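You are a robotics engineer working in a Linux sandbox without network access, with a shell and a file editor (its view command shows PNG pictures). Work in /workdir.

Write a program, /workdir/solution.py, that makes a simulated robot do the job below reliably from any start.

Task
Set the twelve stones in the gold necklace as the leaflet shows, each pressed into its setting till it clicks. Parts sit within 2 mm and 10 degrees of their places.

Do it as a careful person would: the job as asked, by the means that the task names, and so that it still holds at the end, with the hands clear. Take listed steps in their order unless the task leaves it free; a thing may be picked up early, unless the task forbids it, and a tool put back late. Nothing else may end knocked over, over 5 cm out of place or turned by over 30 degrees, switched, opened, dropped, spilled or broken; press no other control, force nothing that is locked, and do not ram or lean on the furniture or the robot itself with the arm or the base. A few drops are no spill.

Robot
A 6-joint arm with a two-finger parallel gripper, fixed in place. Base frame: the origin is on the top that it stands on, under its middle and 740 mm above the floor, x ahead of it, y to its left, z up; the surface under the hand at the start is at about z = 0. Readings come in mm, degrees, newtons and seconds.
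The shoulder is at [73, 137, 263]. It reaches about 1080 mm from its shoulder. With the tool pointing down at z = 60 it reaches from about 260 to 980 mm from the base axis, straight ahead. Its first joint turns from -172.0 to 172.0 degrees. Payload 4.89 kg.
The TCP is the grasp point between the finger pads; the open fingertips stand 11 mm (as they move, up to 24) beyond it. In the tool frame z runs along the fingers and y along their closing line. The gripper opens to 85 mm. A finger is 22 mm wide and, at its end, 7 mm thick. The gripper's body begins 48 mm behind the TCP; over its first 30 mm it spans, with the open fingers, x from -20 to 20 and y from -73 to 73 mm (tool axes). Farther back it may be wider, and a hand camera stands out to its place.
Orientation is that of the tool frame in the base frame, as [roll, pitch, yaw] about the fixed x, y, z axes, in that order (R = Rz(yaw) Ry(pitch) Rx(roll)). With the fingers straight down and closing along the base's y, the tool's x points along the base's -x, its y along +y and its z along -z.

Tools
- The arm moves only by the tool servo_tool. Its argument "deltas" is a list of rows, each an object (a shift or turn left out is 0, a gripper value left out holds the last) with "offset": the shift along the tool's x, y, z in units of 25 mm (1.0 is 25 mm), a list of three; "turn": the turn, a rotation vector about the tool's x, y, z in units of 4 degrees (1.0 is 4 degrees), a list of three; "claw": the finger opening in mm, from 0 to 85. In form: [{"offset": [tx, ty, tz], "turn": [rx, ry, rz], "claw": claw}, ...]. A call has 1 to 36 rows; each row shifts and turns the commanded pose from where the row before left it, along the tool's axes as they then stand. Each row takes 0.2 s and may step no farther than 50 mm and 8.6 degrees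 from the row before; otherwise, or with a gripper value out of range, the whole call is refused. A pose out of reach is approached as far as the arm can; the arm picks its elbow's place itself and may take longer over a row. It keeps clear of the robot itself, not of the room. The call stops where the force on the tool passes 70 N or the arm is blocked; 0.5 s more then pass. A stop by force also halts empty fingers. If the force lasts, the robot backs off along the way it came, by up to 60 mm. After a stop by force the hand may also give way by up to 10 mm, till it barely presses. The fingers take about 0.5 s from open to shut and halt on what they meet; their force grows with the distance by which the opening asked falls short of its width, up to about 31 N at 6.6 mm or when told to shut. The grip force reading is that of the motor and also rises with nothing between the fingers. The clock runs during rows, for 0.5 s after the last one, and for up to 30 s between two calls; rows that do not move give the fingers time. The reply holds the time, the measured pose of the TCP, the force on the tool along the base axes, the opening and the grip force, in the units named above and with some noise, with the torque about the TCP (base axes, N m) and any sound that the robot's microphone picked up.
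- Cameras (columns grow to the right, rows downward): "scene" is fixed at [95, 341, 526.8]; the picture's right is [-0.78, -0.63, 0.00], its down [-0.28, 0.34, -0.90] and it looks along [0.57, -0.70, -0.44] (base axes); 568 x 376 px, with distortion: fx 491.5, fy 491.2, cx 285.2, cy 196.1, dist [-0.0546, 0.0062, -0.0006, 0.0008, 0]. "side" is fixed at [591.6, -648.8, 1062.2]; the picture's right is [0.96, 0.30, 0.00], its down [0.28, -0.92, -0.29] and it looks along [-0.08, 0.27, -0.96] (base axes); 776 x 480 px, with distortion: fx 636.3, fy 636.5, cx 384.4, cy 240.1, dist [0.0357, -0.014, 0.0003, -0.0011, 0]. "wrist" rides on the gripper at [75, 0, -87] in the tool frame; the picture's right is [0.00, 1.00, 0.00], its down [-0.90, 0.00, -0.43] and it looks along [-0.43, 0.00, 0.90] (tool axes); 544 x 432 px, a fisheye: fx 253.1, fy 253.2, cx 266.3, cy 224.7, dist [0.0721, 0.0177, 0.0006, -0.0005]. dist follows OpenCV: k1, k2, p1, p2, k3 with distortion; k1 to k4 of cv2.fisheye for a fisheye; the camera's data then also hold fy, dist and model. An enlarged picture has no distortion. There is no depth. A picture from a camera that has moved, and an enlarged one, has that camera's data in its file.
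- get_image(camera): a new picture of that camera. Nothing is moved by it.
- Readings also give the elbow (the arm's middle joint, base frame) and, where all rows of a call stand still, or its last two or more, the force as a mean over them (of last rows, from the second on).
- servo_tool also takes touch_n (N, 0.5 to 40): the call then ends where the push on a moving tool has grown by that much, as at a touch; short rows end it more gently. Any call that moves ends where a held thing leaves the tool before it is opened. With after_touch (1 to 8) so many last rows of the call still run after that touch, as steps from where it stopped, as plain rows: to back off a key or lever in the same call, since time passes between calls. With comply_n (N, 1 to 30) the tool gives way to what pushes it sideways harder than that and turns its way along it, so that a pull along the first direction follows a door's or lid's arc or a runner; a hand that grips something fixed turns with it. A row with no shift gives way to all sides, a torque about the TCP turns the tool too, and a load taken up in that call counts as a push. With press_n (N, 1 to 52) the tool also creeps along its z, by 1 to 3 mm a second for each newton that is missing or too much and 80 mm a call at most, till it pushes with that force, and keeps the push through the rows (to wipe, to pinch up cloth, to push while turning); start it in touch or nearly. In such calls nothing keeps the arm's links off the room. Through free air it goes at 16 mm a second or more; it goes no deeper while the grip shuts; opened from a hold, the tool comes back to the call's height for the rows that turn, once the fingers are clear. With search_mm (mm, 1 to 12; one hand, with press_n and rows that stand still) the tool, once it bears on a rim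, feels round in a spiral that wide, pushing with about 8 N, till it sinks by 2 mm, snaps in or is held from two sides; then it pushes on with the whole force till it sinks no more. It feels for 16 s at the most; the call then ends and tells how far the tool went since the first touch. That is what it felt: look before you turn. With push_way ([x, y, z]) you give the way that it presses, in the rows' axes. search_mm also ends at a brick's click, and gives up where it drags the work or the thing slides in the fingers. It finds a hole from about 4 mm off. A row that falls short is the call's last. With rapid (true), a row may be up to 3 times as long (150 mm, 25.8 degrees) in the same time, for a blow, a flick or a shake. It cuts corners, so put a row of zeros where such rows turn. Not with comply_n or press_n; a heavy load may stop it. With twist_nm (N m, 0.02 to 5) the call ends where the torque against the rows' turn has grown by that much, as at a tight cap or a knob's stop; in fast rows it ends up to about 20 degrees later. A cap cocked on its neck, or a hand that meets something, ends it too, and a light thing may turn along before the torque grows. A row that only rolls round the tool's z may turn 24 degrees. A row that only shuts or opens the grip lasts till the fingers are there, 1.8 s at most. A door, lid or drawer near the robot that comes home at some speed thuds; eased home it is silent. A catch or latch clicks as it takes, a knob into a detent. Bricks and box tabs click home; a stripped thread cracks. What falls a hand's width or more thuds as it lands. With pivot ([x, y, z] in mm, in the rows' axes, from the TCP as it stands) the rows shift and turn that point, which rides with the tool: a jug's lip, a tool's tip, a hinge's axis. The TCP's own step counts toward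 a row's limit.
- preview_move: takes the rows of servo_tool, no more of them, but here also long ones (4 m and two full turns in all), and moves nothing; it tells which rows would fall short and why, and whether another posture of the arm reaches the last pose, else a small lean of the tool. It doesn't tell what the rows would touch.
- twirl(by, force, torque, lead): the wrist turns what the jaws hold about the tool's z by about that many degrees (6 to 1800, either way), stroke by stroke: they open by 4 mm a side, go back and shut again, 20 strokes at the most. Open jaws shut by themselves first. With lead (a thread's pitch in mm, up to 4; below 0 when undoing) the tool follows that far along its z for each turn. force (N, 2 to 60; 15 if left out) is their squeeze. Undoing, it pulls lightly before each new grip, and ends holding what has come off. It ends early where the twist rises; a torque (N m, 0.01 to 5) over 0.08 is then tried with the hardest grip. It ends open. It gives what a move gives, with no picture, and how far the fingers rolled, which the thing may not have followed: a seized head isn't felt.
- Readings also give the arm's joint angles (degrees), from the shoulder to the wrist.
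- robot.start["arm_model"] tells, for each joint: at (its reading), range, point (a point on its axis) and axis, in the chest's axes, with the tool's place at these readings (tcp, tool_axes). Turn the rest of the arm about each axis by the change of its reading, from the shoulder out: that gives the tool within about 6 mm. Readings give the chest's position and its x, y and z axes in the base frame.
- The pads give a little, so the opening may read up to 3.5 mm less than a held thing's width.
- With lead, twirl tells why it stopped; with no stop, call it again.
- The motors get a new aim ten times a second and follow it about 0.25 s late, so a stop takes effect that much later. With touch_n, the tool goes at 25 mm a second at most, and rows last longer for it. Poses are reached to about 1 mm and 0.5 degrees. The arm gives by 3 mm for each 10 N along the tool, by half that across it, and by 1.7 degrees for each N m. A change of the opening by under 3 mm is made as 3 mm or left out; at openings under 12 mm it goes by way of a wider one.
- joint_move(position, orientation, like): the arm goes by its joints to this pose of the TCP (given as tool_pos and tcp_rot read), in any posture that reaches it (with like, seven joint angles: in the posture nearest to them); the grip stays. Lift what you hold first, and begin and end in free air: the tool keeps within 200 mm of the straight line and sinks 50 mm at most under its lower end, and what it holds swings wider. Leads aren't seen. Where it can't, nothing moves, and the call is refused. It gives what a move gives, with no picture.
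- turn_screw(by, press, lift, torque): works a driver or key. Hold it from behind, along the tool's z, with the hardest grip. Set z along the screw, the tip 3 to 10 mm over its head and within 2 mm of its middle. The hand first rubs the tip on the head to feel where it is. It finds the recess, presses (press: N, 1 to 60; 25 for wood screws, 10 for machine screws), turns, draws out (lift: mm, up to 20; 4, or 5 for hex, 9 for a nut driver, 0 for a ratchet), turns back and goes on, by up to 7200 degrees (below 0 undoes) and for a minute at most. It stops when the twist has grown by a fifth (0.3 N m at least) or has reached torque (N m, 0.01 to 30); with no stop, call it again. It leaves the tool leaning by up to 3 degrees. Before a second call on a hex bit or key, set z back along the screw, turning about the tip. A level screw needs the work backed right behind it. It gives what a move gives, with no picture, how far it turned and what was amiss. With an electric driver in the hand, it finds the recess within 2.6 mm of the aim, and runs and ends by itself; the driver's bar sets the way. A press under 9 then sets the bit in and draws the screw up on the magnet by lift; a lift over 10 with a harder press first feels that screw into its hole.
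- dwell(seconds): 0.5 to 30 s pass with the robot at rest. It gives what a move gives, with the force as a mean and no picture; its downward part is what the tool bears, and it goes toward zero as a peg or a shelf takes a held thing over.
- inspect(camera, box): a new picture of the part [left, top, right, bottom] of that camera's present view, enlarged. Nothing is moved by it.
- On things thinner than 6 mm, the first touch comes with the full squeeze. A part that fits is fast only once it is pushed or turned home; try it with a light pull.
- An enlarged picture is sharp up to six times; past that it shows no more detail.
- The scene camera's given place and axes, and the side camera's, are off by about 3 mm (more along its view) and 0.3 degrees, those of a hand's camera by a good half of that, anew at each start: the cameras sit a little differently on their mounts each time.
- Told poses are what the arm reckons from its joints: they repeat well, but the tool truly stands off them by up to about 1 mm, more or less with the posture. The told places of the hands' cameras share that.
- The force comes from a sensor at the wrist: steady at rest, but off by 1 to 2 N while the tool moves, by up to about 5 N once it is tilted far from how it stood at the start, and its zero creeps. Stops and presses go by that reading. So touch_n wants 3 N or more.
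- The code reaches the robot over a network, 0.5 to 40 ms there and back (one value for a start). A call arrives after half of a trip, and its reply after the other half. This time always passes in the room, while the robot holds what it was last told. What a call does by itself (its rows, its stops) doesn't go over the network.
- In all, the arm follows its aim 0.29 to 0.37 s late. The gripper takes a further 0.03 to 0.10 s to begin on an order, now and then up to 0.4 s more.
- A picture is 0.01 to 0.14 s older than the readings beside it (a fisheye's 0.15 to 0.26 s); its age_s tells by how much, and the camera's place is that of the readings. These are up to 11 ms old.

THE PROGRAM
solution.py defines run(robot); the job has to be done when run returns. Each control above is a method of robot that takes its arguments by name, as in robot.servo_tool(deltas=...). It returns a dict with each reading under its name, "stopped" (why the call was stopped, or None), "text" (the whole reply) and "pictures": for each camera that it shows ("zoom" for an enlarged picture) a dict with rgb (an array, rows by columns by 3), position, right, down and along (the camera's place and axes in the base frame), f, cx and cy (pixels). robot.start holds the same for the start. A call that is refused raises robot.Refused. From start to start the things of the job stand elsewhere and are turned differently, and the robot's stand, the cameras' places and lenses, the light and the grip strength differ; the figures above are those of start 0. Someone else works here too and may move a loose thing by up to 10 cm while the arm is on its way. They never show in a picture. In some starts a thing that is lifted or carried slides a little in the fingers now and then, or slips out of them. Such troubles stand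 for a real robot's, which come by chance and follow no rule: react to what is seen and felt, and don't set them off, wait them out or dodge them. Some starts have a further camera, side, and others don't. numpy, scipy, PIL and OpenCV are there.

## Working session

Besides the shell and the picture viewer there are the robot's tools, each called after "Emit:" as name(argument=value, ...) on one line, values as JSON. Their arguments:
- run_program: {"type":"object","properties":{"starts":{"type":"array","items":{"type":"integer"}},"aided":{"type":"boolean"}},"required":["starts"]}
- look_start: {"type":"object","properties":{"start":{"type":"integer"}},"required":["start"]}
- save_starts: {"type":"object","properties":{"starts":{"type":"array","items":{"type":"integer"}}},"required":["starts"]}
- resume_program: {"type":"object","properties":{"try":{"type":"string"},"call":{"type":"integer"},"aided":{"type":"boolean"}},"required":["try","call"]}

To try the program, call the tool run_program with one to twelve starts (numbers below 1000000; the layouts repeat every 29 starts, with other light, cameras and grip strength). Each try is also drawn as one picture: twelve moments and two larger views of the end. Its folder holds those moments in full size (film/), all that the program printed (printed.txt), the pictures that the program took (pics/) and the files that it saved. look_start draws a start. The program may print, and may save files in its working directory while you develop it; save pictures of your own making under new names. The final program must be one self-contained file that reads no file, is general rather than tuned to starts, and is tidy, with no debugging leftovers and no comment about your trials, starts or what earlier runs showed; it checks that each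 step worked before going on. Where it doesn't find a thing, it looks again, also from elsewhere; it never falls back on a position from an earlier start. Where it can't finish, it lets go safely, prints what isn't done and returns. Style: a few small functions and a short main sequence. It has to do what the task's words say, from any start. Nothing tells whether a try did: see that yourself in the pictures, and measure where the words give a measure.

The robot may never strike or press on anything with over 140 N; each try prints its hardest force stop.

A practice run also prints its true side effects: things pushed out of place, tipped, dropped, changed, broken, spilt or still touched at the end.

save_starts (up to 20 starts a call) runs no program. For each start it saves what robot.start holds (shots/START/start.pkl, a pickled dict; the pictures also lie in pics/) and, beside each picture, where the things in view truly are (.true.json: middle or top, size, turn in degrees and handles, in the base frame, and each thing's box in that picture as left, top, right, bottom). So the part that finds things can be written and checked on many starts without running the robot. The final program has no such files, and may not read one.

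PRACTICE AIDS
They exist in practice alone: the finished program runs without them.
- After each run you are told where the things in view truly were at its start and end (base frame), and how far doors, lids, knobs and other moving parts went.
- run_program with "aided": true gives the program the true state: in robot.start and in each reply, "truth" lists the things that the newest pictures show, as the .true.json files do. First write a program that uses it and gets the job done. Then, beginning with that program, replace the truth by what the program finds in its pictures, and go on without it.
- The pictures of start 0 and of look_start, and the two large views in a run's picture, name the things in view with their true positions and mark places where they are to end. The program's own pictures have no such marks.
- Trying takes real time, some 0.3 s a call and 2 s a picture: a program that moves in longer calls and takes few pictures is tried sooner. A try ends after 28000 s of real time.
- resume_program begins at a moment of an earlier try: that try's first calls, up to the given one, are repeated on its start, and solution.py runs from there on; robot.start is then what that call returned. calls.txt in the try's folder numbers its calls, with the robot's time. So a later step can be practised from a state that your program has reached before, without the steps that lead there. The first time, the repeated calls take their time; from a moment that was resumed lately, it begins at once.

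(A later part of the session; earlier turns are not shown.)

Emit:
run_program(starts=[93,94], aided=true)

```text
start 93: the program ran to its end; ended at 836 s after 499 calls; force stops 1, the hardest at 70 N; side effects: none; picture: runs/022_start93/film.png
truly, at the start (base frame, mm): white pearl button middle [424.0, -152.0, 6.0], turned -29.0 degrees; square green stone middle [690.0, -481.0, 6.0], turned -14.0 degrees; round blue stone middle [709.0, -519.0, 6.0], turned -3.0 degrees; oval red stone middle [462.0, -102.0, 6.0], turned -178.0 degrees; round blue stone middle [870.0, -505.0, 6.0], turned -167.0 degrees; square green stone middle [721.0, -442.0, 6.0], turned 147.0 degrees; white pearl button middle [770.0, -479.0, 6.0], turned -118.0 degrees; white pearl button middle [710.0, -594.0, 6.0], turned -45.0 degrees; oval purple stone middle [514.0, -55.0, 6.0], turned 159.0 degrees; square orange stone middle [499.0, -391.0, 6.0], turned 143.0 degrees; oval purple stone middle [512.0, -447.0, 6.0], turned -150.0 degrees; white pearl button middle [659.0, -591.0, 6.0], turned 151.0 degrees; setting slate middle [636.0, -325.0, 10.0], turned -45.0 degrees; teal crystal drop middle [291.0, -101.0, 19.0], turned 135.0 degrees; white pearl bead middle [328.0, -62.0, 8.0], turned 123.0 degrees
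truly, at the end (base frame, mm): white pearl button middle [606.0, -242.0, 24.0], turned -30.0 degrees; square green stone middle [589.0, -277.0, 24.0], turned -135.0 degrees; round blue stone middle [591.0, -316.0, 24.0], turned -2.0 degrees; oval red stone middle [611.0, -349.0, 24.0], turned 135.0 degrees; round blue stone middle [644.0, -369.0, 24.0], turned -166.0 degrees; square green stone middle [683.0, -371.0, 24.0], turned -135.0 degrees; white pearl button middle [718.0, -354.0, 24.0], turned -119.0 degrees; white pearl button middle [655.0, -412.0, 24.0], turned -45.0 degrees; oval purple stone middle [616.0, -400.0, 24.0], turned 135.0 degrees; square orange stone middle [583.0, -377.0, 24.0], turned 136.0 degrees; oval purple stone middle [560.0, -344.0, 24.0], turned 136.0 degrees; white pearl button middle [548.0, -305.0, 24.0], turned 151.0 degrees; setting slate middle [635.0, -325.0, 10.0], turned -45.0 degrees; necklace leaflet middle [813.0, -124.0, 133.0], turned -49.0 degrees
With 0 stones set: the red stone is not where it was
With 0 stones set: injected drop
With 3 stones set: stopped in row 3: the force on the tool passed its limit at 70 N (the readings are from after the stop); the commanded pose is now the measured one
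With 4 stones set: the green stone is not where it was
With 8 stones set: injected drop
All twelve stones are set.

start 94: the program ran to its end; ended at 566 s after 366 calls; force stops 0; side effects: none; picture: runs/022_start94/film.png
truly, at the start (base frame, mm): white pearl button middle [270.0, -418.0, 6.0], turned 135.0 degrees; square green stone middle [180.0, -414.0, 6.0], turned 54.0 degrees; round blue stone middle [178.0, -780.0, 6.0], turned 147.0 degrees; oval red stone middle [277.0, -368.0, 6.0], turned 44.0 degrees; round blue stone middle [127.0, -735.0, 6.0], turned -23.0 degrees; square green stone middle [277.0, -814.0, 6.0], turned 106.0 degrees; white pearl button middle [401.0, -780.0, 6.0], turned -140.0 degrees; white pearl button middle [436.0, -887.0, 6.0], turned -77.0 degrees; oval purple stone middle [432.0, -368.0, 6.0], turned 92.0 degrees; square orange stone middle [232.0, -476.0, 6.0], turned -163.0 degrees; oval purple stone middle [106.0, -632.0, 6.0], turned 179.0 degrees; white pearl button middle [85.0, -818.0, 6.0], turned 168.0 degrees; gold spacer bead middle [338.0, -223.0, 5.0], turned -28.0 degrees; white pearl bead middle [339.0, -171.0, 8.0], turned 142.0 degrees; blue barrel bead middle [291.0, -226.0, 10.0], turned 34.0 degrees; white pearl bead middle [238.0, -226.0, 8.0], turned 78.0 degrees
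truly, at the end (base frame, mm): white pearl button middle [270.0, -418.0, 6.0], turned 135.0 degrees; square green stone middle [180.0, -414.0, 6.0], turned 54.0 degrees; round blue stone middle [178.0, -780.0, 6.0], turned 147.0 degrees; oval red stone middle [149.0, -560.0, 7.0], turned 20.0 degrees; round blue stone middle [127.0, -735.0, 6.0], turned -23.0 degrees; square green stone middle [277.0, -814.0, 6.0], turned 106.0 degrees; white pearl button middle [401.0, -780.0, 6.0], turned -140.0 degrees; white pearl button middle [436.0, -887.0, 6.0], turned -77.0 degrees; oval purple stone middle [432.0, -368.0, 6.0], turned 92.0 degrees; square orange stone middle [232.0, -476.0, 6.0], turned -163.0 degrees; oval purple stone middle [106.0, -632.0, 6.0], turned 179.0 degrees; white pearl button middle [85.0, -818.0, 6.0], turned 168.0 degrees; setting slate middle [270.0, -630.0, 10.0], turned -90.0 degrees; necklace leaflet middle [549.0, -630.0, 133.0], turned -90.0 degrees
With 0 stones set: injected drop
With 0 stones set: something is in the way of the red stone
With 0 stones set: something is in the way of the red stone
With 0 stones set: something is in the way of the red stone
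With 0 stones set: something is in the way of the red stone
With 0 stones set: something is in the way of the red stone
With 0 stones set: something is in the way of the red stone
With 0 stones set: something is in the way of the red stone
Not done: red, blue, blue, green, green, white, white, orange, purple, purple, white, white
```

```bash
cd /workdir; echo == 93; grep -B4 "###.*force on the tool passed" runs/022_start93/dev.txt | cut -c1-150; grep -E "^DROP|^PARK" runs/022_start93/dev.txt | cut -c1-110; grep -A60 "^DROP 8" runs/022_start93/dev.txt | grep PLAN_GRASP | head -3 | cut -c1-130; echo == 94; grep -E "^DROP" runs/022_start94/dev.txt | cut -c1-110; grep -B3 "###.*in the way" runs/022_start94/dev.txt | grep -E "PLAN|pick_up<fetch.*stopped" | head -6 | cut -c1-130; grep -E "PLAN_GRASP" runs/022_start94/dev.txt | sed -n 3,8p | cut -c1-130
```

```text
== 93
   line_up<fetch<set_stone t 346.9 [ 530.9 -432.6   67.7] -135 0 F [0.4, -0.3, -0.6] w 26.8 0.1   
   grip<line_up<fetch t 348.1 [ 530.9 -432.6   67.7] -135 0 F [0.1, -0.2, -0.6] w 0.0 34.9   
   line_up<fetch<set_stone t 349.4 [ 505.7 -456.4   67.5] -135 0 F [0.6, 0.7, 0.1] w 0.0 35.0   
   line_up<fetch<set_stone t 350.4 [ 505.5 -455.7   37. ] -135 0 F [0.1, 0.0, 1.3] w 6.0 0.1 stopped in row 3: the force on the tool passed its limit 
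### With 3 stones set: stopped in row 3: the force on the tool passed its limit at 70 N (the readings are from after the stop); the commanded pose is 
DROP 0 [('oval red stone', [-62.0, -191.0, 7.0], 90)]
PARK ('red', 90) cpu 0.0
PARK ('blue', 0) cpu 0.0
PARK ('green', 0) cpu 0.0
DROP 8 [('oval purple stone', [-0.0, -116.0, 6.0], 0)]
PARK ('purple', 0) cpu 0.0
== 94
DROP 0 [('oval red stone', [-70.0, -119.0, 7.0], 90)]
PLAN_GRASP ('red', array([ -69.4, -121.4,    0. ]), 'turn', -70, 'lean', 15, False, 'room', -4.5) cpu 0.0
   pick_up<fetch<set_stone t 145.9 [ 146.9 -560.6   40.9] 110 15 F [-0.7, 1.3, 0.4] w 32.6 0.1 stopped in row 9: the force on the 
   pick_up<fetch<set_stone t 214.5 [ 146.7 -560.9   40.8] 108 15 F [-0.9, 1.1, 0.0] w 33.3 0.3 stopped in row 8: the force on the 
   pick_up<fetch<set_stone t 285.9 [ 146.7 -560.2   40.7] 108 15 F [-1.0, 2.3, 0.9] w 33.6 0.5 stopped in row 8: the force on the 
   pick_up<fetch<set_stone t 353.3 [ 147.3 -559.9   40.9] 108 15 F [-0.5, 1.6, 0.4] w 32.6 0.0 stopped in row 8: the force on the 
PLAN_GRASP ('red', array([ -69.3, -121.1,    0. ]), 'turn', -72, 'lean', 15, False, 'room', -4.5) cpu 0.0
PLAN_GRASP ('red', array([ -70.4, -122.4,    0. ]), 'turn', 0, 'lean', 0, False, 'room', 2.3) cpu 0.2
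PLAN_GRASP ('red', array([ -69.4, -121.4,    0. ]), 'turn', -70, 'lean', 15, False, 'room', -4.5) cpu 0.0
PLAN_GRASP ('red', array([ -70.9, -121.8,    0. ]), 'turn', 6, 'lean', 0, True, 'room', 0.1) cpu 0.0
PLAN_GRASP ('red', array([ -68.7, -121.8,    0. ]), 'turn', -72, 'lean', 15, False, 'room', -4.5) cpu 0.0
PLAN_GRASP ('red', array([ -69.6, -122.3,    0. ]), 'turn', -174, 'lean', 0, True, 'room', 0.7) cpu 0.0
PLAN_GRASP ('red', array([ -69.4, -121.1,    0. ]), 'turn', -72, 'lean', 15, False, 'room', -4.5) cpu 0.1
```

```bash
cd /workdir; ls; ls dev; wc -l dev/final.py solution.py; sed -n 1,380p dev/final.py
```

```text
dev
montage.py
pics
runs
shots
solution.py
start0
tmp
truth.py
a1.py
a2.py
a3.py
a4.py
core1.py
core2.py
drop.py
e1.py
e15.py
e16.py
e17.py
e18.py
e19.py
e2.py
e20.py
e21.py
e22.py
e3.py
e4.py
ed.py
final.py
final_v1.py
final_v2.py
fit1.py
lib0.py
main1.py
main2.py
main3.py
mk.sh
mkset.py
moved.py
pr.sh
showlog.py
slates.py
summ.py
surv1.py
t_bundle.py
t_col.py
t_col2.py
t_final.py
t_fit.py
t_floor.py
t_floor2.py
t_floor3.py
t_gold.py
t_gold2.py
t_held.py
t_held2.py
t_leaf.py
t_misc.py
t_model.py
t_new.py
t_slide.py
t_surv.py
t_surv2.py
t_tip.py
tail.py
why.py
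  755 dev/final.py
  851 solution.py
 1606 total
"""Set the twelve stones in the bib necklace, in the places and the order that its leaflet shows.

Lengths are in mm, angles in degrees and forces in newtons.
"""
from collections import namedtuple
from contextlib import suppress

import cv2
import numpy as np
from scipy.optimize import least_squares
from scipy.spatial.transform import Rotation

Pose = namedtuple("Pose", "pos yaw lean")
Stone = namedtuple("Stone", "colour place yaw tilt", defaults=[0])  # place: under its middle
Cut = namedtuple("Cut", "outline width period layers")

# The leaflet's three steps: each stone's colour, and its setting's place from the slate's middle.
PLAN = [("red", 0, -33.9), ("blue", -37.5, -24.6), ("blue", 37.5, -24.6),
        ("green", -66.3, 1.3), ("green", 66.3, 1.3), ("white", -79.5, 37.7), ("white", 79.5, 37.7),
        ("orange", 0, -73.9), ("purple", -40, -67), ("purple", 40, -67),
        ("white", -75.5, -47.2), ("white", 75.5, -47.2)]
STEPS = range(len(PLAN))
SETTINGS = np.array([place for _, *place in PLAN])
SLATE_HALF, SLATE_Z, FLOOR_Z, STONE_HEIGHT = np.array([115, 107.5]), 15.5, 18, 13
PARKING = (0, 35, SLATE_Z)  # the bare slate inside the chain
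STATIONS = [(0, 40), (280, 120), (280, -190), (0, -230), (-280, -190), (-280, 120)]
LEAFLET_HALF, LEAFLET_TOP = 216, 271
LEAFLET_UP, LEAFLET_FACE = np.array([0, 0.5, 0.866]), np.array([0, -0.866, 0.5])  # it leans back
LEAFLET_PANELS = [(-191, -79, 16, 107), (-61, 61, 23, 123), (79, 191, 14, 117)]  # its bottom row

# A shape is a stack of outlines: scale, height, and the shade that it is sketched in from there up.
BAND, BODY, TOP = 20, 40, 50
GEM = [(1, 0, BAND), (1, 3.5, BODY), (1, 8.5, BODY), (0.57, 12.5, TOP)]
DOME = [(1, 0, BAND), (1, 3.5, BODY), (1, 8.5, BODY), (0.83, 11.3, BODY)]
FLOOR = [(0.8, 0, BODY)]
CIRCLE = np.array([(np.cos(a), np.sin(a)) for a in np.arange(16) * np.pi / 8])
CORNERS = np.array([(8.5, 6.4), (6.4, 8.5), (-6.4, 8.5), (-8.5, 6.4)])
OVAL = Cut(CIRCLE * (11.5, 7.5), 15, 180, GEM)
SQUARE = Cut(np.vstack([CORNERS, -CORNERS]), 17, 90, GEM)
ROUND, PEARL = Cut(CIRCLE * 9, 18, 1, GEM), Cut(CIRCLE * 9, 18, 1, DOME)
CUTS = dict(red=OVAL, purple=OVAL, green=SQUARE, orange=SQUARE, blue=ROUND, white=PEARL, gold=ROUND)
TIPPED = (90, 133, 180)  # how a fallen stone can rest: on its side, on a facet and on its top
HUES = dict(red=(355, 15), orange=(25, 13), green=(145, 25), blue=(222, 17), purple=(272, 20))

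SHOULDER, UPPER_ARM, FOREARM = np.array([60, 0, 263]), 425, 392
TIP = 24.3  # how far the shut fingertips stand beyond the TCP
GRIP_Z, CARRY_Z, HIGH_Z = 27.8, 68, 310
STILL = {"offset": [0, 0, 0]}
ATTEMPTS = 20


class Trouble(Exception):
    """A step did not work; the bench has to be looked over again."""


# Geometry

def wrap(angle, period=360):
    return (angle + period / 2) % period - period / 2


def spin(yaw):
    c, s = np.cos(np.radians(yaw)), np.sin(np.radians(yaw))
    return np.array([[c, -s, 0], [s, c, 0], [0, 0, 1]])


def tool_axes(yaw, lean):
    return Rotation.from_euler("xyz", (180, lean, yaw), degrees=True).as_matrix()


def at_height(points, z):
    xy = np.asarray(points, float)[..., :2]
    return np.concatenate([xy, np.full_like(xy[..., :1], z)], -1)


def apart(a, b):
    return np.linalg.norm(np.asarray(a)[..., :2] - np.asarray(b)[..., :2], axis=-1)


def grid(*axes):
    return np.stack(np.meshgrid(*axes, indexing="ij"), -1)


def patch(half, step, z):
    count = round(half / step)
    return at_height(grid(*[np.arange(-count, count + 1) * step] * 2), z)


class Frame:
    """A place and a heading on the table."""

    def __init__(self, x, y, yaw):
        self.origin, self.yaw, self.axes = np.array([x, y, 0.0]), yaw, spin(yaw)

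    def to_base(self, points):
        return np.asarray(points, float) @ self.axes.T + self.origin

    def from_base(self, points):
        return (points - self.origin) @ self.axes


def seated(slate, index):
    """The stone of that step as it is to sit."""
    return Stone(PLAN[index][0], slate.to_base((*SETTINGS[index], FLOOR_Z)), slate.yaw - 90)


class Bench:
    """What has been seen and done so far."""

    def __init__(self):
        self.slate = self.leaflet = None
        self.loose, self.doubtful = [], []  # stones; places of likely beads and of earlier picks
        self.empty, self.clicked = set(), set()
        self.taken_from = None

    def doubts(self, stone):
        return sum(apart(stone.place, place) < 10 for place in self.doubtful)


# Pictures

class View:
    """A picture with its camera; mount is a small shift and turn that corrects the told pose."""

    def __init__(self, picture, mount=np.zeros(6)):
        self.picture, self.rgb = picture, picture["rgb"]
        told = np.array([picture["right"], picture["down"], picture["along"]], float).T
        self.eye = picture["position"] + told @ mount[:3]
        self.axes = told @ Rotation.from_rotvec(mount[3:], degrees=True).as_matrix()
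        self.f, self.centre = picture["f"], np.array([picture["cx"], picture["cy"]])

    def project(self, points):
        local = (points - self.eye) @ self.axes
        flat = local[..., :2] / np.maximum(local[..., 2:], 1e-3)
        if "dist" in self.picture:
            r = np.linalg.norm(flat, axis=-1, keepdims=True) + 1e-9
            t = np.arctan(r) if self.picture["model"] == "fisheye" else r
            k1, k2 = self.picture["dist"][:2]
            flat = flat / r * np.where(t < 1.5, t * (1 + k1 * t**2 + k2 * t**4), 10)
        return self.centre + self.f * flat

    def along_sight(self, points, z):
        return self.eye + (points - self.eye) * (z - self.eye[2]) / (points[..., 2:] - self.eye[2])

    def sample(self, points):
        pixels = self.project(points).astype(np.float32)
        return cv2.remap(self.rgb, pixels, None, cv2.INTER_LINEAR, borderValue=(128, 128, 128))


def balanced(picture, reference):
    """The picture without the colour cast that the grey room has in the reference picture."""
    light = reference["rgb"].mean(-1)
    bright = np.float32(reference["rgb"][light >= np.median(light)]) + 1
    tint = np.median(bright / bright.mean(1, keepdims=True), 0)
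    return {**picture, "rgb": np.uint8(np.minimum(picture["rgb"] * (tint.max() / tint), 255))}


def hsv(rgb):
    return cv2.split(cv2.cvtColor(np.float32(rgb) / 255, cv2.COLOR_RGB2HSV))


def disc(size):
    return cv2.getStructuringElement(cv2.MORPH_ELLIPSE, (size, size))


def golden(rgb, lowest_hue=22):
    h, s, _ = hsv(rgb)
    return (h > lowest_hue) & (h < 70) & (s > 0.3)


def colour_of(pixels):
    """The stone colour of these pixels. Glare whitens any stone, so a small coloured share decides."""
    h, s, _ = hsv(pixels[None])
    shares = {colour: np.mean((np.abs(wrap(h - hue)) < span) & (s > 0.25)) for colour, (hue, span) in HUES.items()}
    if max(shares.values()) > 0.12:
        return max(shares, key=shares.get)
    return "white" if np.mean(s < 0.2) > 0.6 else "gold" if golden(pixels[None]).mean() > 0.6 else None


def edge_field(image, noise=6, blur=1.2):
    """Edge directions as doubled-angle vectors, so that it doesn't matter which side is darker."""
    image = cv2.GaussianBlur(np.float32(image), (0, 0), blur)
    gx, gy = (np.atleast_3d(g) for g in np.gradient(image, axis=(0, 1)))
    field = np.dstack([(gx**2 - gy**2).sum(-1), (2 * gx * gy).sum(-1)])
    return field / (np.linalg.norm(field, axis=-1, keepdims=True) + noise)


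def likeness(edges, pattern):
    score = cv2.matchTemplate(edges, np.float32(pattern), cv2.TM_CCORR)
    return score / np.linalg.norm(pattern, axis=-1).sum()


def sketch(view, stone, layers, level):
    """How the view would show the shape on a level plane through it, at 0.2 mm a pixel."""
    rings = np.array([at_height(CUTS[stone.colour].outline * scale, z) for scale, z, _ in layers])
    rings = rings @ Rotation.from_euler("xz", (stone.tilt, stone.yaw), degrees=True).as_matrix().T
    rings += stone.place - (*rings.mean((0, 1))[:2], rings[..., 2].min())
    flat = view.along_sight(rings, stone.place[2] + level) - stone.place
    pixels = np.int32((flat[..., 1::-1] / 0.2 + 90) * 16)
    image = np.zeros((181, 181), np.uint8)
    for k in np.argsort(-np.linalg.norm(rings.mean(1) - view.eye, axis=1)):
        cv2.fillConvexPoly(image, cv2.convexHull(pixels[k:k + 2].reshape(-1, 2)), layers[k][2], cv2.LINE_8, 4)
    return image


def match(view, stone, layers, turn, reach):
    """Shift and turn a sketch to fit the picture's edges: the score, the pose, the sketch and what it covers."""
    level, limit = np.mean(layers, 0)[1], turn if stone.tilt else min(turn, CUTS[stone.colour].period // 2)
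    top = view.sample(stone.place + patch(18 + reach, 0.2, level))
    edges, fits = edge_field(16 * np.sqrt(np.float32(top))), []
    for yaw in stone.yaw + np.arange(-limit, limit + 1, 2):
        drawn = sketch(view, stone._replace(yaw=yaw), layers, level)
        score = likeness(edges, edge_field(drawn))
        i, j = np.unravel_index(score.argmax(), score.shape)
        moved = stone._replace(place=stone.place + (0.2 * i - reach, 0.2 * j - reach, 0), yaw=yaw)
        fits.append((score[i, j], moved, drawn, top[i:i + 181, j:j + 181]))
    return max(fits, key=lambda fit: fit[0])


def fit_stone(view, stone, turn=180, reach=6, band=0):
    """The stone as the view shows it, and a score; this is 0 for the wrong colour or too little of a gold band."""
    score, stone, drawn, crop = match(view, stone, CUTS[stone.colour].layers, turn, reach)
    coloured = colour_of(crop[(cv2.erode(drawn, disc(9)) > BAND) | (drawn == drawn.max())]) == stone.colour
    banded = golden(crop)[drawn == BAND].sum() >= band * (drawn == BAND).sum()
    return stone, score * (coloured and banded)


def examine(view, stone):
    """How a loose stone lies, upright or tipped over. Its gold band tells it from a bead."""
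    fits = [fit_stone(view, stone._replace(tilt=0), reach=10, band=0.12)]
    if fits[0][1] < 0.68:
        fits += [fit_stone(view, stone._replace(tilt=tilt), reach=10, band=0.5) for tilt in TIPPED]
    stone, score = max(fits, key=lambda fit: fit[1])
    if score < 0.5:
        raise Trouble(f"the {stone.colour} stone is not where it was")
    return stone


def spot_slate(view):
    """The rough pose of the gold bib on its dark slate, and a score for it."""
    ground = patch(1100, 5, FLOOR_Z)
    top = view.sample(ground)
    gold = golden(top, 26)
    dark = (top.max(-1) < 0.7 * np.median(view.rgb)) & ~gold
    best = (0, None)
    for yaw in range(0, 360, 6):
        local = patch(160, 5, 0) @ spin(yaw)
        gap = apart(local[:, :, None], SETTINGS).min(-1)
        bib, rest = gap < 18, (gap > 30) & (np.abs(local[..., :2]) < SLATE_HALF - 3).all(-1)
        score = (cv2.filter2D(np.float32(gold), -1, bib / bib.sum() - rest / rest.sum())
                 + 0.3 * cv2.filter2D(np.float32(dark), -1, rest / rest.sum()))
        if score.max() > best[0]:
            best = score.max(), Frame(*ground.reshape(-1, 3)[score.argmax(), :2], yaw)
    return best


def find_floors(view, slate, indices, reach):
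    """The middles of those of these settings that are seen to be empty, by index."""
    fits = {index: match(view, seated(slate, index), FLOOR, 0, reach) for index in indices}
    return {index: floor.place for index, (score, floor, drawn, crop) in fits.items()
            if score > 0.7 and golden(crop, 31)[drawn > 0].mean() > 0.8}


def find_seated(view, slate, indices):
    """The places of those of these stones that are seen in their settings, by index."""
    fits = {index: fit_stone(view, seated(slate, index), turn=8, reach=9) for index in indices}
    return {index: stone.place for index, (stone, score) in fits.items() if score > 0.46}


def spot_stones(views, middle):
    """Stone-sized things at table height in both views: colour, place, and if they have a hole."""
    ground = middle + patch(255, 1, 8)
    radius = apart(patch(15, 1, 0), (0, 0))
    ring = edge_field(50 * radius, blur=1) * ((radius > 6.5) & (radius < 12.5))[..., None]
    tops = [view.sample(ground) for view in views]
    first, second = (likeness(edge_field(top, 30, 1), ring) for top in tops)
    peaks = (first == cv2.dilate(first, disc(25))) & (np.minimum(first, cv2.dilate(second, disc(11))) > 0.42)
    for i, j in np.argwhere(peaks) + 15:
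        colours = [colour_of(top[i - 8:i + 9, j - 8:j + 9][disc(17) > 0]) for top in tops]
        colour = "gold" if "gold" in colours else colours[0] if colours[0] == colours[1] else None
        light = tops[0][i - 6:i + 7, j - 6:j + 7][disc(13) > 0].max(-1)
        if colour:
            yield colour, ground[i, j], light.min() < 0.42 * np.median(light)


# The arm

def home_yaw(pos):
    """The tool's yaw at which the last joint is in the middle of its range."""
    x, y, _ = pos - SHOULDER
    return 180 + np.degrees(np.arctan2(y, x) - np.arcsin(133 / max(np.hypot(x, y), 200)))


def reachable(pose):
    """Whether the arm gets there without leaning back, and with the hand camera clear of the wrist's link."""
    x, _, z = tool_axes(pose.yaw, pose.lean).T
    wrist = pose.pos - 242.4 * z
    out = -spin(home_yaw(wrist))[:, 0]
    link = np.cross(z, np.cross([0, 0, 1], out))
    link /= np.linalg.norm(link)
    span = wrist - 99.7 * link - SHOULDER
    ahead, rise = span @ out, span[2]
    return 170 < np.hypot(ahead, rise) < 808 and np.hypot(ahead, rise - UPPER_ARM) > FOREARM and x @ link < 0.93


class Hand:
    """The gripper and its camera. Every move is reckoned from the latest measured pose."""

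    def __init__(self, robot):
        self.robot, self.mount, self.clicks, self.shut = robot, np.zeros(6), 0, False
        self.read(robot.start)
        self.lens = View(robot.start["pictures"]["wrist"])
        self.lens.eye, self.lens.axes = (self.lens.eye - self.pos) @ self.axes, self.axes.T @ self.lens.axes

    def read(self, reply):
        self.pos = np.array(reply["tool_pos"], float)
        self.pose = Pose(self.pos, reply["tcp_rot"][2], reply["tcp_rot"][1])
        self.axes = Rotation.from_euler("xyz", reply["tcp_rot"], degrees=True).as_matrix()
        self.force, self.width = np.linalg.norm(reply["contact_force"]), reply["grip_width"]
        self.holding = self.shut and self.width > 10 and reply["grasp_force"] > 5
        self.clicks += any(sound in str(reply.get("heard")) for sound in ("snap", "click"))

    def gap(self, pose):
        return np.linalg.norm([*(pose.pos - self.pos), wrap(pose.yaw - self.pose.yaw), pose.lean - self.pose.lean])

    def send(self, rows, **limits):
        """Run the rows; True if they ended by one of the limits asked for."""
        reply = self.robot.servo_tool(deltas=rows, **limits)
        self.read(reply)
        stopped = reply["stopped"]
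        if stopped and (not limits or "left the tool" in stopped):
            raise Trouble(stopped)
        return bool(stopped)

    def move(self, pos, yaw=None, lean=None, step=40, **limits):
        """Go in a straight line, turning the way round that the last joint allows."""
        goal = Pose(np.array(pos, float), self.pose.yaw if yaw is None else yaw, self.pose.lean if lean is None else lean)
        start, end = (np.array([*p.pos, home_yaw(p.pos) + wrap(p.yaw - home_yaw(p.pos)), p.lean]) for p in (self.pose, goal))
        count = 1 + int(max(np.linalg.norm((end - start)[:3]) / step, np.linalg.norm((end - start)[3:]) / 7.5))
        rows, axes = [], self.axes
        for point in np.linspace(start, end, count + 1)[1:]:
            after = tool_axes(*point[3:])
            turn = Rotation.from_matrix(axes.T @ after).as_rotvec(degrees=True)
            rows.append({"offset": ((end - start)[:3] / count @ axes / 25).tolist(), "turn": (turn / 4).tolist()})
            axes = after
        return any(self.send(rows[k:k + 34] + [STILL] * 2, **limits) for k in range(0, count, 34))

    def advance(self, depth):
        self.send([{"offset": [0, 0, depth / 25]}, STILL])

    def grip(self, opening):
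        self.shut = opening == 0
        self.send([{"claw": float(opening)}] * 2)

    def see(self, camera):
        picture = self.robot.get_image(camera=camera)["pictures"][camera]
        return View(balanced(picture, self.robot.start["pictures"][camera]))

    def look(self, point, radius):
        """An enlarged picture from the hand camera of what lies round the point."""
        local = (point - self.pos) @ self.axes
        half = min(self.lens.f * radius / np.linalg.norm(local - self.lens.eye), 150)
        middle = np.clip(self.lens.project(local), half, np.array(self.lens.rgb.shape[1::-1]) - half)
        box = [int(edge) for edge in (*(middle - half), *(middle + half))]
        picture = self.robot.inspect(camera="wrist", box=box)["pictures"]["zoom"]
        return View(balanced(picture, self.lens.picture), self.mount)


def hovering(pose):
    return pose._replace(pos=at_height(pose.pos, CARRY_Z))


def in_front(leaflet, pose):
    """The nearest pose in the free room in front of the leaflet."""
    across, behind, z = leaflet.from_base(pose.pos)
    return pose._replace(pos=leaflet.to_base((across, min(behind, -80), z)))


def travel(hand, bench, goal):
    """Go to a pose, by way of the free room unless it is very near, and feel the way from there."""
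```

```bash
cd /workdir; sed -n 380,800p dev/final.py
```

```text
    """Go to a pose, by way of the free room unless it is very near, and feel the way from there."""
    if hand.gap(goal) > 12:
        for gate in in_front(bench.leaflet, hand.pose), in_front(bench.leaflet, goal):
            if hand.gap(gate) > 1.5:
                hand.move(*gate)
    for _ in range(3):
        if hand.gap(goal) > 1.5 and hand.move(*goal, step=10, touch_n=8):
            raise Trouble("the hand met something on its way")
    if hand.gap(goal) > 3:
        raise Trouble("a place was out of reach")


# Looking the bench over

def look_down(hand, point, aside=0):
    """Look at a point of the table from high above, leaning no more than the reach asks for."""
    yaw = home_yaw(point)
    for lean in sorted(range(-35, 41, 5), key=abs):
        axes = tool_axes(yaw, lean)
        ray, eye = axes @ (-0.17, 0, 0.985), axes @ hand.lens.eye
        pose = Pose(point + ray * (HIGH_Z + eye[2] - point[2]) / ray[2] - eye + aside * axes[:, 1], yaw, lean)
        if reachable(pose):
            break
    hand.move(*pose)
    return hand.look(point, 210)


def guess_slate(hand, bench, drift):
    """Likely poses of the slate: as last seen, where the cameras show gold, then all round the arm."""
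    if bench.slate:
        yield bench.slate
    spotted = sorted((spot_slate(hand.see(camera)) for camera in hand.robot.start["pictures"]), key=lambda s: -s[0])
    sweep = [spin(turn) @ (680, 0, 0) for turn in (0, -35, -70, 35, 70)]
    for point in [slate.origin for score, slate in spotted if score > 0.5] + sweep:
        score, slate = spot_slate(look_down(hand, point + drift))
        if score > 0.5:
            yield slate


def measure_slate(hand, bench, slate):
    """Fit the slate's pose, and at first the camera's mount, to the settings as seen from three sides."""
    sightings, empty, mount = [], set(), hand.mount
    spread = np.repeat((3, 0.4), 3) * (0.01 if bench.clicked else 1)

    def misfit(x):
        errors = [View(picture, x[3:]).project(seated(Frame(*x[:3]), index).place) - pixel for picture, index, pixel in sightings]
        return np.concatenate([*errors, (x[3:] - hand.mount) / spread])

    for z, turn in ((HIGH_Z, 0), (170, -55), (190, 55)):
        middle, yaw = slate.to_base((0, -15, FLOOR_Z)), slate.yaw - 90 + turn
        hand.move(at_height(middle - 28 * spin(yaw)[:, 0], z), yaw, 0)
        view = hand.look(middle, 110)
        floors = find_floors(view, slate, STEPS, 14)
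        found = floors | find_seated(view, slate, bench.clicked - set(floors))
        if len(found) < 6:
            return False
        empty |= set(floors)
        sightings += [(view.picture, index, view.project(place)) for index, place in found.items()]
        fit = least_squares(misfit, [*slate.origin[:2], slate.yaw, *mount], loss="soft_l1").x
        slate, mount = Frame(*fit[:3]), fit[3:]
    hand.mount, bench.slate, bench.empty = mount, slate, empty
    bench.clicked -= empty
    return True


def panel_rims(grow):
    """Points round the edges of the leaflet's lowest pictures."""
    points = []
    for left, right, low, high in np.add(LEAFLET_PANELS, (-grow, grow, -grow, grow)):
        corners = np.array([(left, low), (right, low), (right, high), (left, high)])
        points += list(np.linspace(corners, np.roll(corners, 1, 0), 4, endpoint=False))
    return np.vstack(points) @ [(1, 0, 0), LEAFLET_UP]


def find_leaflet(hand, slate, drift):
    """Where the leaflet stands, from the contrast between its pictures and their white margins."""
    hand.move(slate.to_base((0, 20, HIGH_Z + 30)) + drift, slate.yaw - 90, 25)
    view, rims = hand.see("wrist"), np.vstack([panel_rims(-6), panel_rims(5)])
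    best = np.array([0, 170, 0])
    for spans, counts in (((180, 90, 24), (61, 31, 21)), ((6, 6, 2.4), (9, 9, 9))):
        trials = best + grid(*[np.linspace(-s, s, n) for s, n in zip(spans, counts)]).reshape(-1, 3)
        lights = [view.sample(slate.to_base([Frame(*trial).to_base(rims) for trial in some])).mean(-1)
                  for some in np.array_split(trials, 4)]
        inner, outer = np.split(np.vstack(lights), 2, axis=1)
        contrast = np.minimum(outer - inner, 70).mean(1)
        best = trials[contrast.argmax()]
    if contrast.max() < 35:
        raise Trouble("the leaflet was not found")
    return Frame(*slate.to_base((*best[:2], 0))[:2], slate.yaw + best[2])


def hidden(leaflet, view, point):
    """Whether the line of sight to the point meets the leaflet."""
    eye, point = leaflet.from_base(view.eye), leaflet.from_base(point)
    share = eye @ LEAFLET_FACE / ((eye - point) @ LEAFLET_FACE)
    across, _, z = eye + share * (point - eye)
    return 0 < share < 1 and abs(across) < LEAFLET_HALF and z < LEAFLET_TOP


def resting_place(view, slate, point):
    """Where a stone seen at this point lies: on the bib, on the slate or on the table."""
    local = slate.from_base(view.along_sight(point, SLATE_Z + 8))[:2]
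    z = FLOOR_Z if apart(local, SETTINGS).min() < 22 else SLATE_Z if (np.abs(local) < SLATE_HALF).all() else 0
    return at_height(view.along_sight(point, z + 8), z)


def find_stones(hand, bench, drift):
    """List the loose stones from pairs of views all round the slate; coloured and central sightings count first."""
    known = [seated(bench.slate, index) for index in bench.empty | bench.clicked]
    sightings, bench.loose = [], []
    for station in STATIONS:
        middle = bench.slate.to_base((*station, 0)) + drift
        views = [look_down(hand, middle, aside) for aside in (-35, 35)]
        for colour, point, holed in spot_stones(views, middle):
            if not hidden(bench.leaflet, views[0], point):
                sightings.append(((colour not in HUES, apart(point, middle)), views[0], colour, point, holed))
    for _, view, colour, point, holed in sorted(sightings, key=lambda sighting: sighting[0]):
        place = resting_place(view, bench.slate, point)
        on_bib = colour == "gold" and place[2] == FLOOR_Z
        if not on_bib and all(apart(place, other.place) > 10 for other in known + bench.loose):
            bench.loose.append(fit_stone(view, Stone(colour, place, 0), reach=4)[0])
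            bench.doubtful += [place] if holed or colour == "gold" else []


def look_over(hand, bench, attempt):
    """Find the slate, the leaflet and the stones, from somewhat other places at each attempt."""
    drift = spin(137 * attempt) @ (50 if attempt else 0, 0, 0)
    if not any(measure_slate(hand, bench, guess) for guess in guess_slate(hand, bench, drift)):
        raise Trouble("the necklace was not found")
    bench.leaflet = find_leaflet(hand, bench.slate, drift)
    find_stones(hand, bench, drift)


# Choosing a grasp

def hand_balls(opening):
    """The fingers, the gripper's body and the camera as balls: x, y, z in the tool frame and radius."""
    side = [(x, opening / 2 + 3.5, 20.5, 4.5) for x in (-8, 0, 8)]
    side += [(0, opening / 2 + 3, 5, 12), (0, opening / 2 + 13, -20, 17), (0, 42, -45, 19), (0, 50, -68, 22)]
    middle = [(0, 0, -68, 35), (0, 0, -110, 42), (0, 0, -170, 44), (0, 0, -240, 62), (81, 0, -96, 23), (-43, 0, -95, 28)]
    return np.array(side + [(x, -y, z, r) for x, y, z, r in side] + middle)


def clearance(bench, pose, opening):
    """The least gap between the hand and the leaflet, the slate or the stones lying about."""
    balls = hand_balls(opening)
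    centres = pose.pos + balls[:, :3] @ tool_axes(pose.yaw, pose.lean).T
    local, z = bench.leaflet.from_base(centres), centres[:, 2]
    beyond = [(np.abs(local[:, 0]) - LEAFLET_HALF, local @ LEAFLET_FACE - 6, z - LEAFLET_TOP),
              (np.abs(bench.slate.from_base(centres)) - (*SLATE_HALF, SLATE_Z)).T]
    for stone in bench.loose + [seated(bench.slate, index) for index in bench.clicked]:
        beyond.append((apart(centres, stone.place) - 11.5, z - stone.place[2] - STONE_HEIGHT - 1))
    return min((np.linalg.norm(np.maximum(gaps, 0), axis=0) - balls[:, 3]).min() for gaps in beyond)


def grasp_pose(place, yaw, lean):
    """The pose that takes a stone lying here, with the fingertips just clear of what it lies on."""
    if not lean:
        return Pose(place + (0, 0, GRIP_Z), yaw, 0)
    s, c = np.sin(np.radians(lean)), np.cos(np.radians(lean))
    lowest_corner = place + spin(yaw) @ (11 * max(c - 2 * s, 0.2), 0, 1.5)
    return Pose(lowest_corner - tool_axes(yaw, lean) @ (11, 0, TIP), yaw, lean)


def grasp_options(stone, favoured):
    """Ways to take the stone: cost, yaw, lean, offset along the pads, and skew to its sides."""
    stances = [(lean, 0) for lean in range(0, 46, 5)] + [(0, -7), (0, 7)]
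    for turn in (90, -90) if stone.tilt else range(-180, 180, 5):
        yaw, skew = stone.yaw + turn, 90 if stone.tilt else abs(wrap(turn, CUTS[stone.colour].period))
        detour = 60 * (turn < 0) if stone.tilt else abs(wrap(yaw - favoured)) / 10
        for lean, offset in stances:
            if skew in (0, 90) or (not offset and not 25 < skew < 85):
                awkward = lean + 6 * abs(offset) + min(skew, 30) / 2
                yield detour + awkward + (30 if awkward else 0), yaw, lean, offset, skew


def plan_grasp(bench, stone, tries):
    """The best grasp, its opening, and if it is upright and square. Each new try favours another turn."""
    best = (np.inf, None)
    for cost, yaw, lean, offset, skew in sorted(grasp_options(stone, bench.slate.yaw - 90 + 65 * tries)):
        if cost > best[0]:
            break
        grasp = grasp_pose(stone.place + spin(yaw) @ (offset, 0, 0), yaw, lean)
        opening = CUTS[stone.colour].width + (18 if skew else 10)
        entry = np.linspace(hovering(grasp).pos, in_front(bench.leaflet, hovering(grasp)).pos, 4)
        way = [grasp] + [grasp._replace(pos=pos) for pos in entry]
        if all(map(reachable, way)):
            room = min(clearance(bench, pose, opening) for pose in way)
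            cost += 10 * max(4 - room, 0) + 100 * max(-room, 0)
            if room > -8 and cost < best[0]:
                best = cost, (grasp, opening, not (lean or offset or skew))
    if best[1] is None:
        raise Trouble(f"the {stone.colour} stone is out of reach")
    return best[1]


# Handling the stones

def approach(hand, bench, stone, tries):
    """Hover over the stone with the fingers ready for it."""
    grasp, opening, square = plan_grasp(bench, stone, tries)
    if abs(hand.width - opening) > 3:
        hand.grip(opening)
    travel(hand, bench, hovering(grasp))
    return grasp, square


def lift(hand, bench, stone):
    """Lift the gripped stone, gently at first: one that is fast in its setting stays there."""
    if hand.move(hand.pos + (0, 0, 8), step=2, touch_n=5):
        bench.clicked |= {i for i in STEPS if apart(seated(bench.slate, i).place, stone.place) < 3}
        raise Trouble(f"the {stone.colour} stone did not come free")
    hand.move(*hovering(hand.pose))


def pick_up(hand, bench, stone, tries):
    """Take the stone. Gives it as it lay, and its place in the tool frame if it is held upright and square."""
    approach(hand, bench, stone, tries)
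    stone = examine(hand.look(stone.place + (0, 0, 6), 40), stone)
    grasp, square = approach(hand, bench, stone, tries)
    hand.move(*grasp, step=5, touch_n=8)
    if hand.gap(grasp) > 3:
        raise Trouble(f"something is in the way of the {stone.colour} stone")
    hand.grip(0)
    if not hand.holding or (square and abs(hand.width - CUTS[stone.colour].width) > 1.5):
        raise Trouble(f"the {stone.colour} stone was not gripped well")
    held, bench.taken_from = (stone.place - hand.pos) @ hand.axes, grasp
    lift(hand, bench, stone)
    return stone, held if square else None


def put_down(hand, bench, pose):
    """Lower the held stone till it touches, let go and rise."""
    travel(hand, bench, hovering(pose))
    hand.move(pose.pos - (0, 0, 3), step=3, touch_n=4)
    hand.grip(hand.width + 10)
    hand.move(*hovering(hand.pose))


def park(hand, bench, stone):
    """Leave the held stone on the slate, where there is room to take it squarely.

    A tipped stone is turned up by leaning the hand, or else laid so that the next grasp can do that.
    """
    place, yaw, lean = bench.slate.to_base(PARKING), bench.slate.yaw - 160, bench.taken_from.lean
    if any(apart(place, other.place) < 30 for other in bench.loose):
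        place = place + bench.slate.axes @ (0, 40, 0)
    turn = wrap(bench.taken_from.yaw - stone.yaw)
    if stone.tilt:
        yaw, lean = (yaw, 45) if turn > 0 else (yaw + 70, lean)
    put_down(hand, bench, grasp_pose(place, yaw, lean))
    return Stone(stone.colour, place, yaw - turn)


def line_up(hand, bench, index, held):
    """Carry the stone to its setting. One picture of both gives the pose for seating it, or None if it has slid."""
    wanted = seated(bench.slate, index)
    beside = wanted.place - tool_axes(wanted.yaw, 0) @ (held + (10, 0, 0))
    travel(hand, bench, hovering(Pose(beside, wanted.yaw, 0)))
    if not hand.holding:
        raise Trouble(f"the {wanted.colour} stone has slipped out of the fingers")
    view = hand.look(hand.pos + hand.axes @ (3, 0, 28), 30)
    expected = Stone(wanted.colour, hand.pos + hand.axes @ held, hand.pose.yaw)
    stone, score = fit_stone(view, expected, turn=12)
    floor = find_floors(view, bench.slate, [index], 7).get(index)
    if floor is None:
        raise Trouble(f"the {wanted.colour} stone's setting is not where it was")
    bench.slate.origin = bench.slate.origin + floor - wanted.place
    if score < 0.46 or apart(stone.place, expected.place) > 3:
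        return None
    turn = wrap(wanted.yaw - stone.yaw)
    return Pose(floor + spin(turn) @ (hand.pos - stone.place), hand.pose.yaw + turn, 0)


def choose(bench, wanted):
    """The likeliest loose stone, and how often it was in doubt. A gold thing may be a stone lying upside down."""
    stones = [stone for stone in bench.loose if stone.colour in (wanted.colour, "gold")]
    if not stones:
        raise Trouble(f"no {wanted.colour} stone was found")
    stone = min(stones, key=lambda stone: (bench.doubts(stone), apart(stone.place, wanted.place)))
    tries = bench.doubts(stone)
    bench.doubtful.append(stone.place)
    bench.loose = [other for other in bench.loose if other is not stone]
    return stone._replace(colour=wanted.colour), tries


def fetch(hand, bench, index):
    """Bring the likeliest stone over this setting; while it isn't held true, park it and take it anew."""
    stone, tries = choose(bench, seated(bench.slate, index))
    for _ in range(6):
        stone, held = pick_up(hand, bench, stone, tries)
        goal = None if held is None else line_up(hand, bench, index, held)
        if goal:
            return goal
        stone = park(hand, bench, stone)
    raise Trouble(f"the {stone.colour} stone could not be taken squarely")


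def insert(hand, goal):
    """Lower the stone till it touches, feel it into its setting and let go."""
    hand.move(goal.pos + (0, 0, 11), goal.yaw)
    hand.move(goal.pos - (0, 0, 2), step=1.5, touch_n=5)
    hand.send([STILL] * 4, press_n=20, search_mm=4)
    hand.grip(hand.width + 8)
    hand.move(*hovering(hand.pose))


def press_home(hand, place):
    """Press on the stone's top with shut fingers, harder step by step, till it clicks."""
    clicks, depth, top = hand.clicks, 0, place + (0, 0, STONE_HEIGHT + TIP)
    hand.grip(0)
    hand.move(top + (0, 0, 8))
    hand.move(top - (0, 0, 4), step=1.5, touch_n=5)
    while hand.clicks == clicks and hand.force < 58 and depth < 30:
        hand.advance(2.5)
        depth += 2.5
    hand.advance(-depth - 5)
    hand.move(*hovering(hand.pose))


def set_stone(hand, bench, index):
    goal = fetch(hand, bench, index)
    wanted, clicks = seated(bench.slate, index), hand.clicks
    insert(hand, goal)
    if hand.clicks == clicks:
        stone, score = fit_stone(hand.look(wanted.place + (0, 0, 6), 40), wanted, turn=20)
        if score > 0.46 and apart(stone.place, wanted.place) < 3 and abs(stone.yaw - wanted.yaw) < 7:
            press_home(hand, wanted.place)
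    if hand.clicks == clicks:
        raise Trouble(f"the {wanted.colour} stone did not click into its setting")
    bench.clicked.add(index)


def check_necklace(hand, bench):
    """Make sure that every setting shows the stone that belongs in it."""
    middle = bench.slate.to_base((0, -15, FLOOR_Z))
    travel(hand, bench, Pose(at_height(middle, 150), bench.slate.yaw - 90, 0))
    hand.grip(85)
    found = find_seated(hand.look(middle, 110), bench.slate, bench.clicked)
    if sum(apart(place, seated(bench.slate, index).place) < 3 for index, place in found.items()) < len(PLAN):
        raise Trouble("not all the stones were seen in their settings")


def withdraw(hand, bench):
    """Put a carried stone back where it was taken, let go, and rise above everything."""
    if hand.holding and hand.pos[2] > CARRY_Z - 10:
        put_down(hand, bench, bench.taken_from)
    if hand.pos[2] < CARRY_Z - 2:
        hand.grip(min(hand.width + 10, 85))
        hand.move(*hovering(hand.pose))
    if bench.leaflet and hand.pos[2] < HIGH_Z - 5:
        hand.move(*in_front(bench.leaflet, hand.pose))
        hand.move(at_height(bench.slate.origin, HIGH_Z), bench.slate.yaw - 90, 0)
    else:
        hand.move(at_height(hand.pos, max(hand.pos[2], HIGH_Z)))
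    hand.grip(85)


def run(robot):
    hand, bench = Hand(robot), Bench()
    for attempt in range(ATTEMPTS):
        try:
            withdraw(hand, bench)
            look_over(hand, bench, attempt)
            for index in sorted(set(STEPS) - bench.clicked):
                set_stone(hand, bench, index)
            check_necklace(hand, bench)
            print("All twelve stones are set.")
            break
        except (Trouble, robot.Refused) as trouble:
            print(f"With {len(bench.clicked)} stones set: {trouble}")
    else:
        left = [colour for index, (colour, *_) in enumerate(PLAN) if index not in bench.clicked]
        print("Not done:", ", ".join(left) or "the last check of the necklace")
    with suppress(Trouble, robot.Refused):
        withdraw(hand, bench)
```

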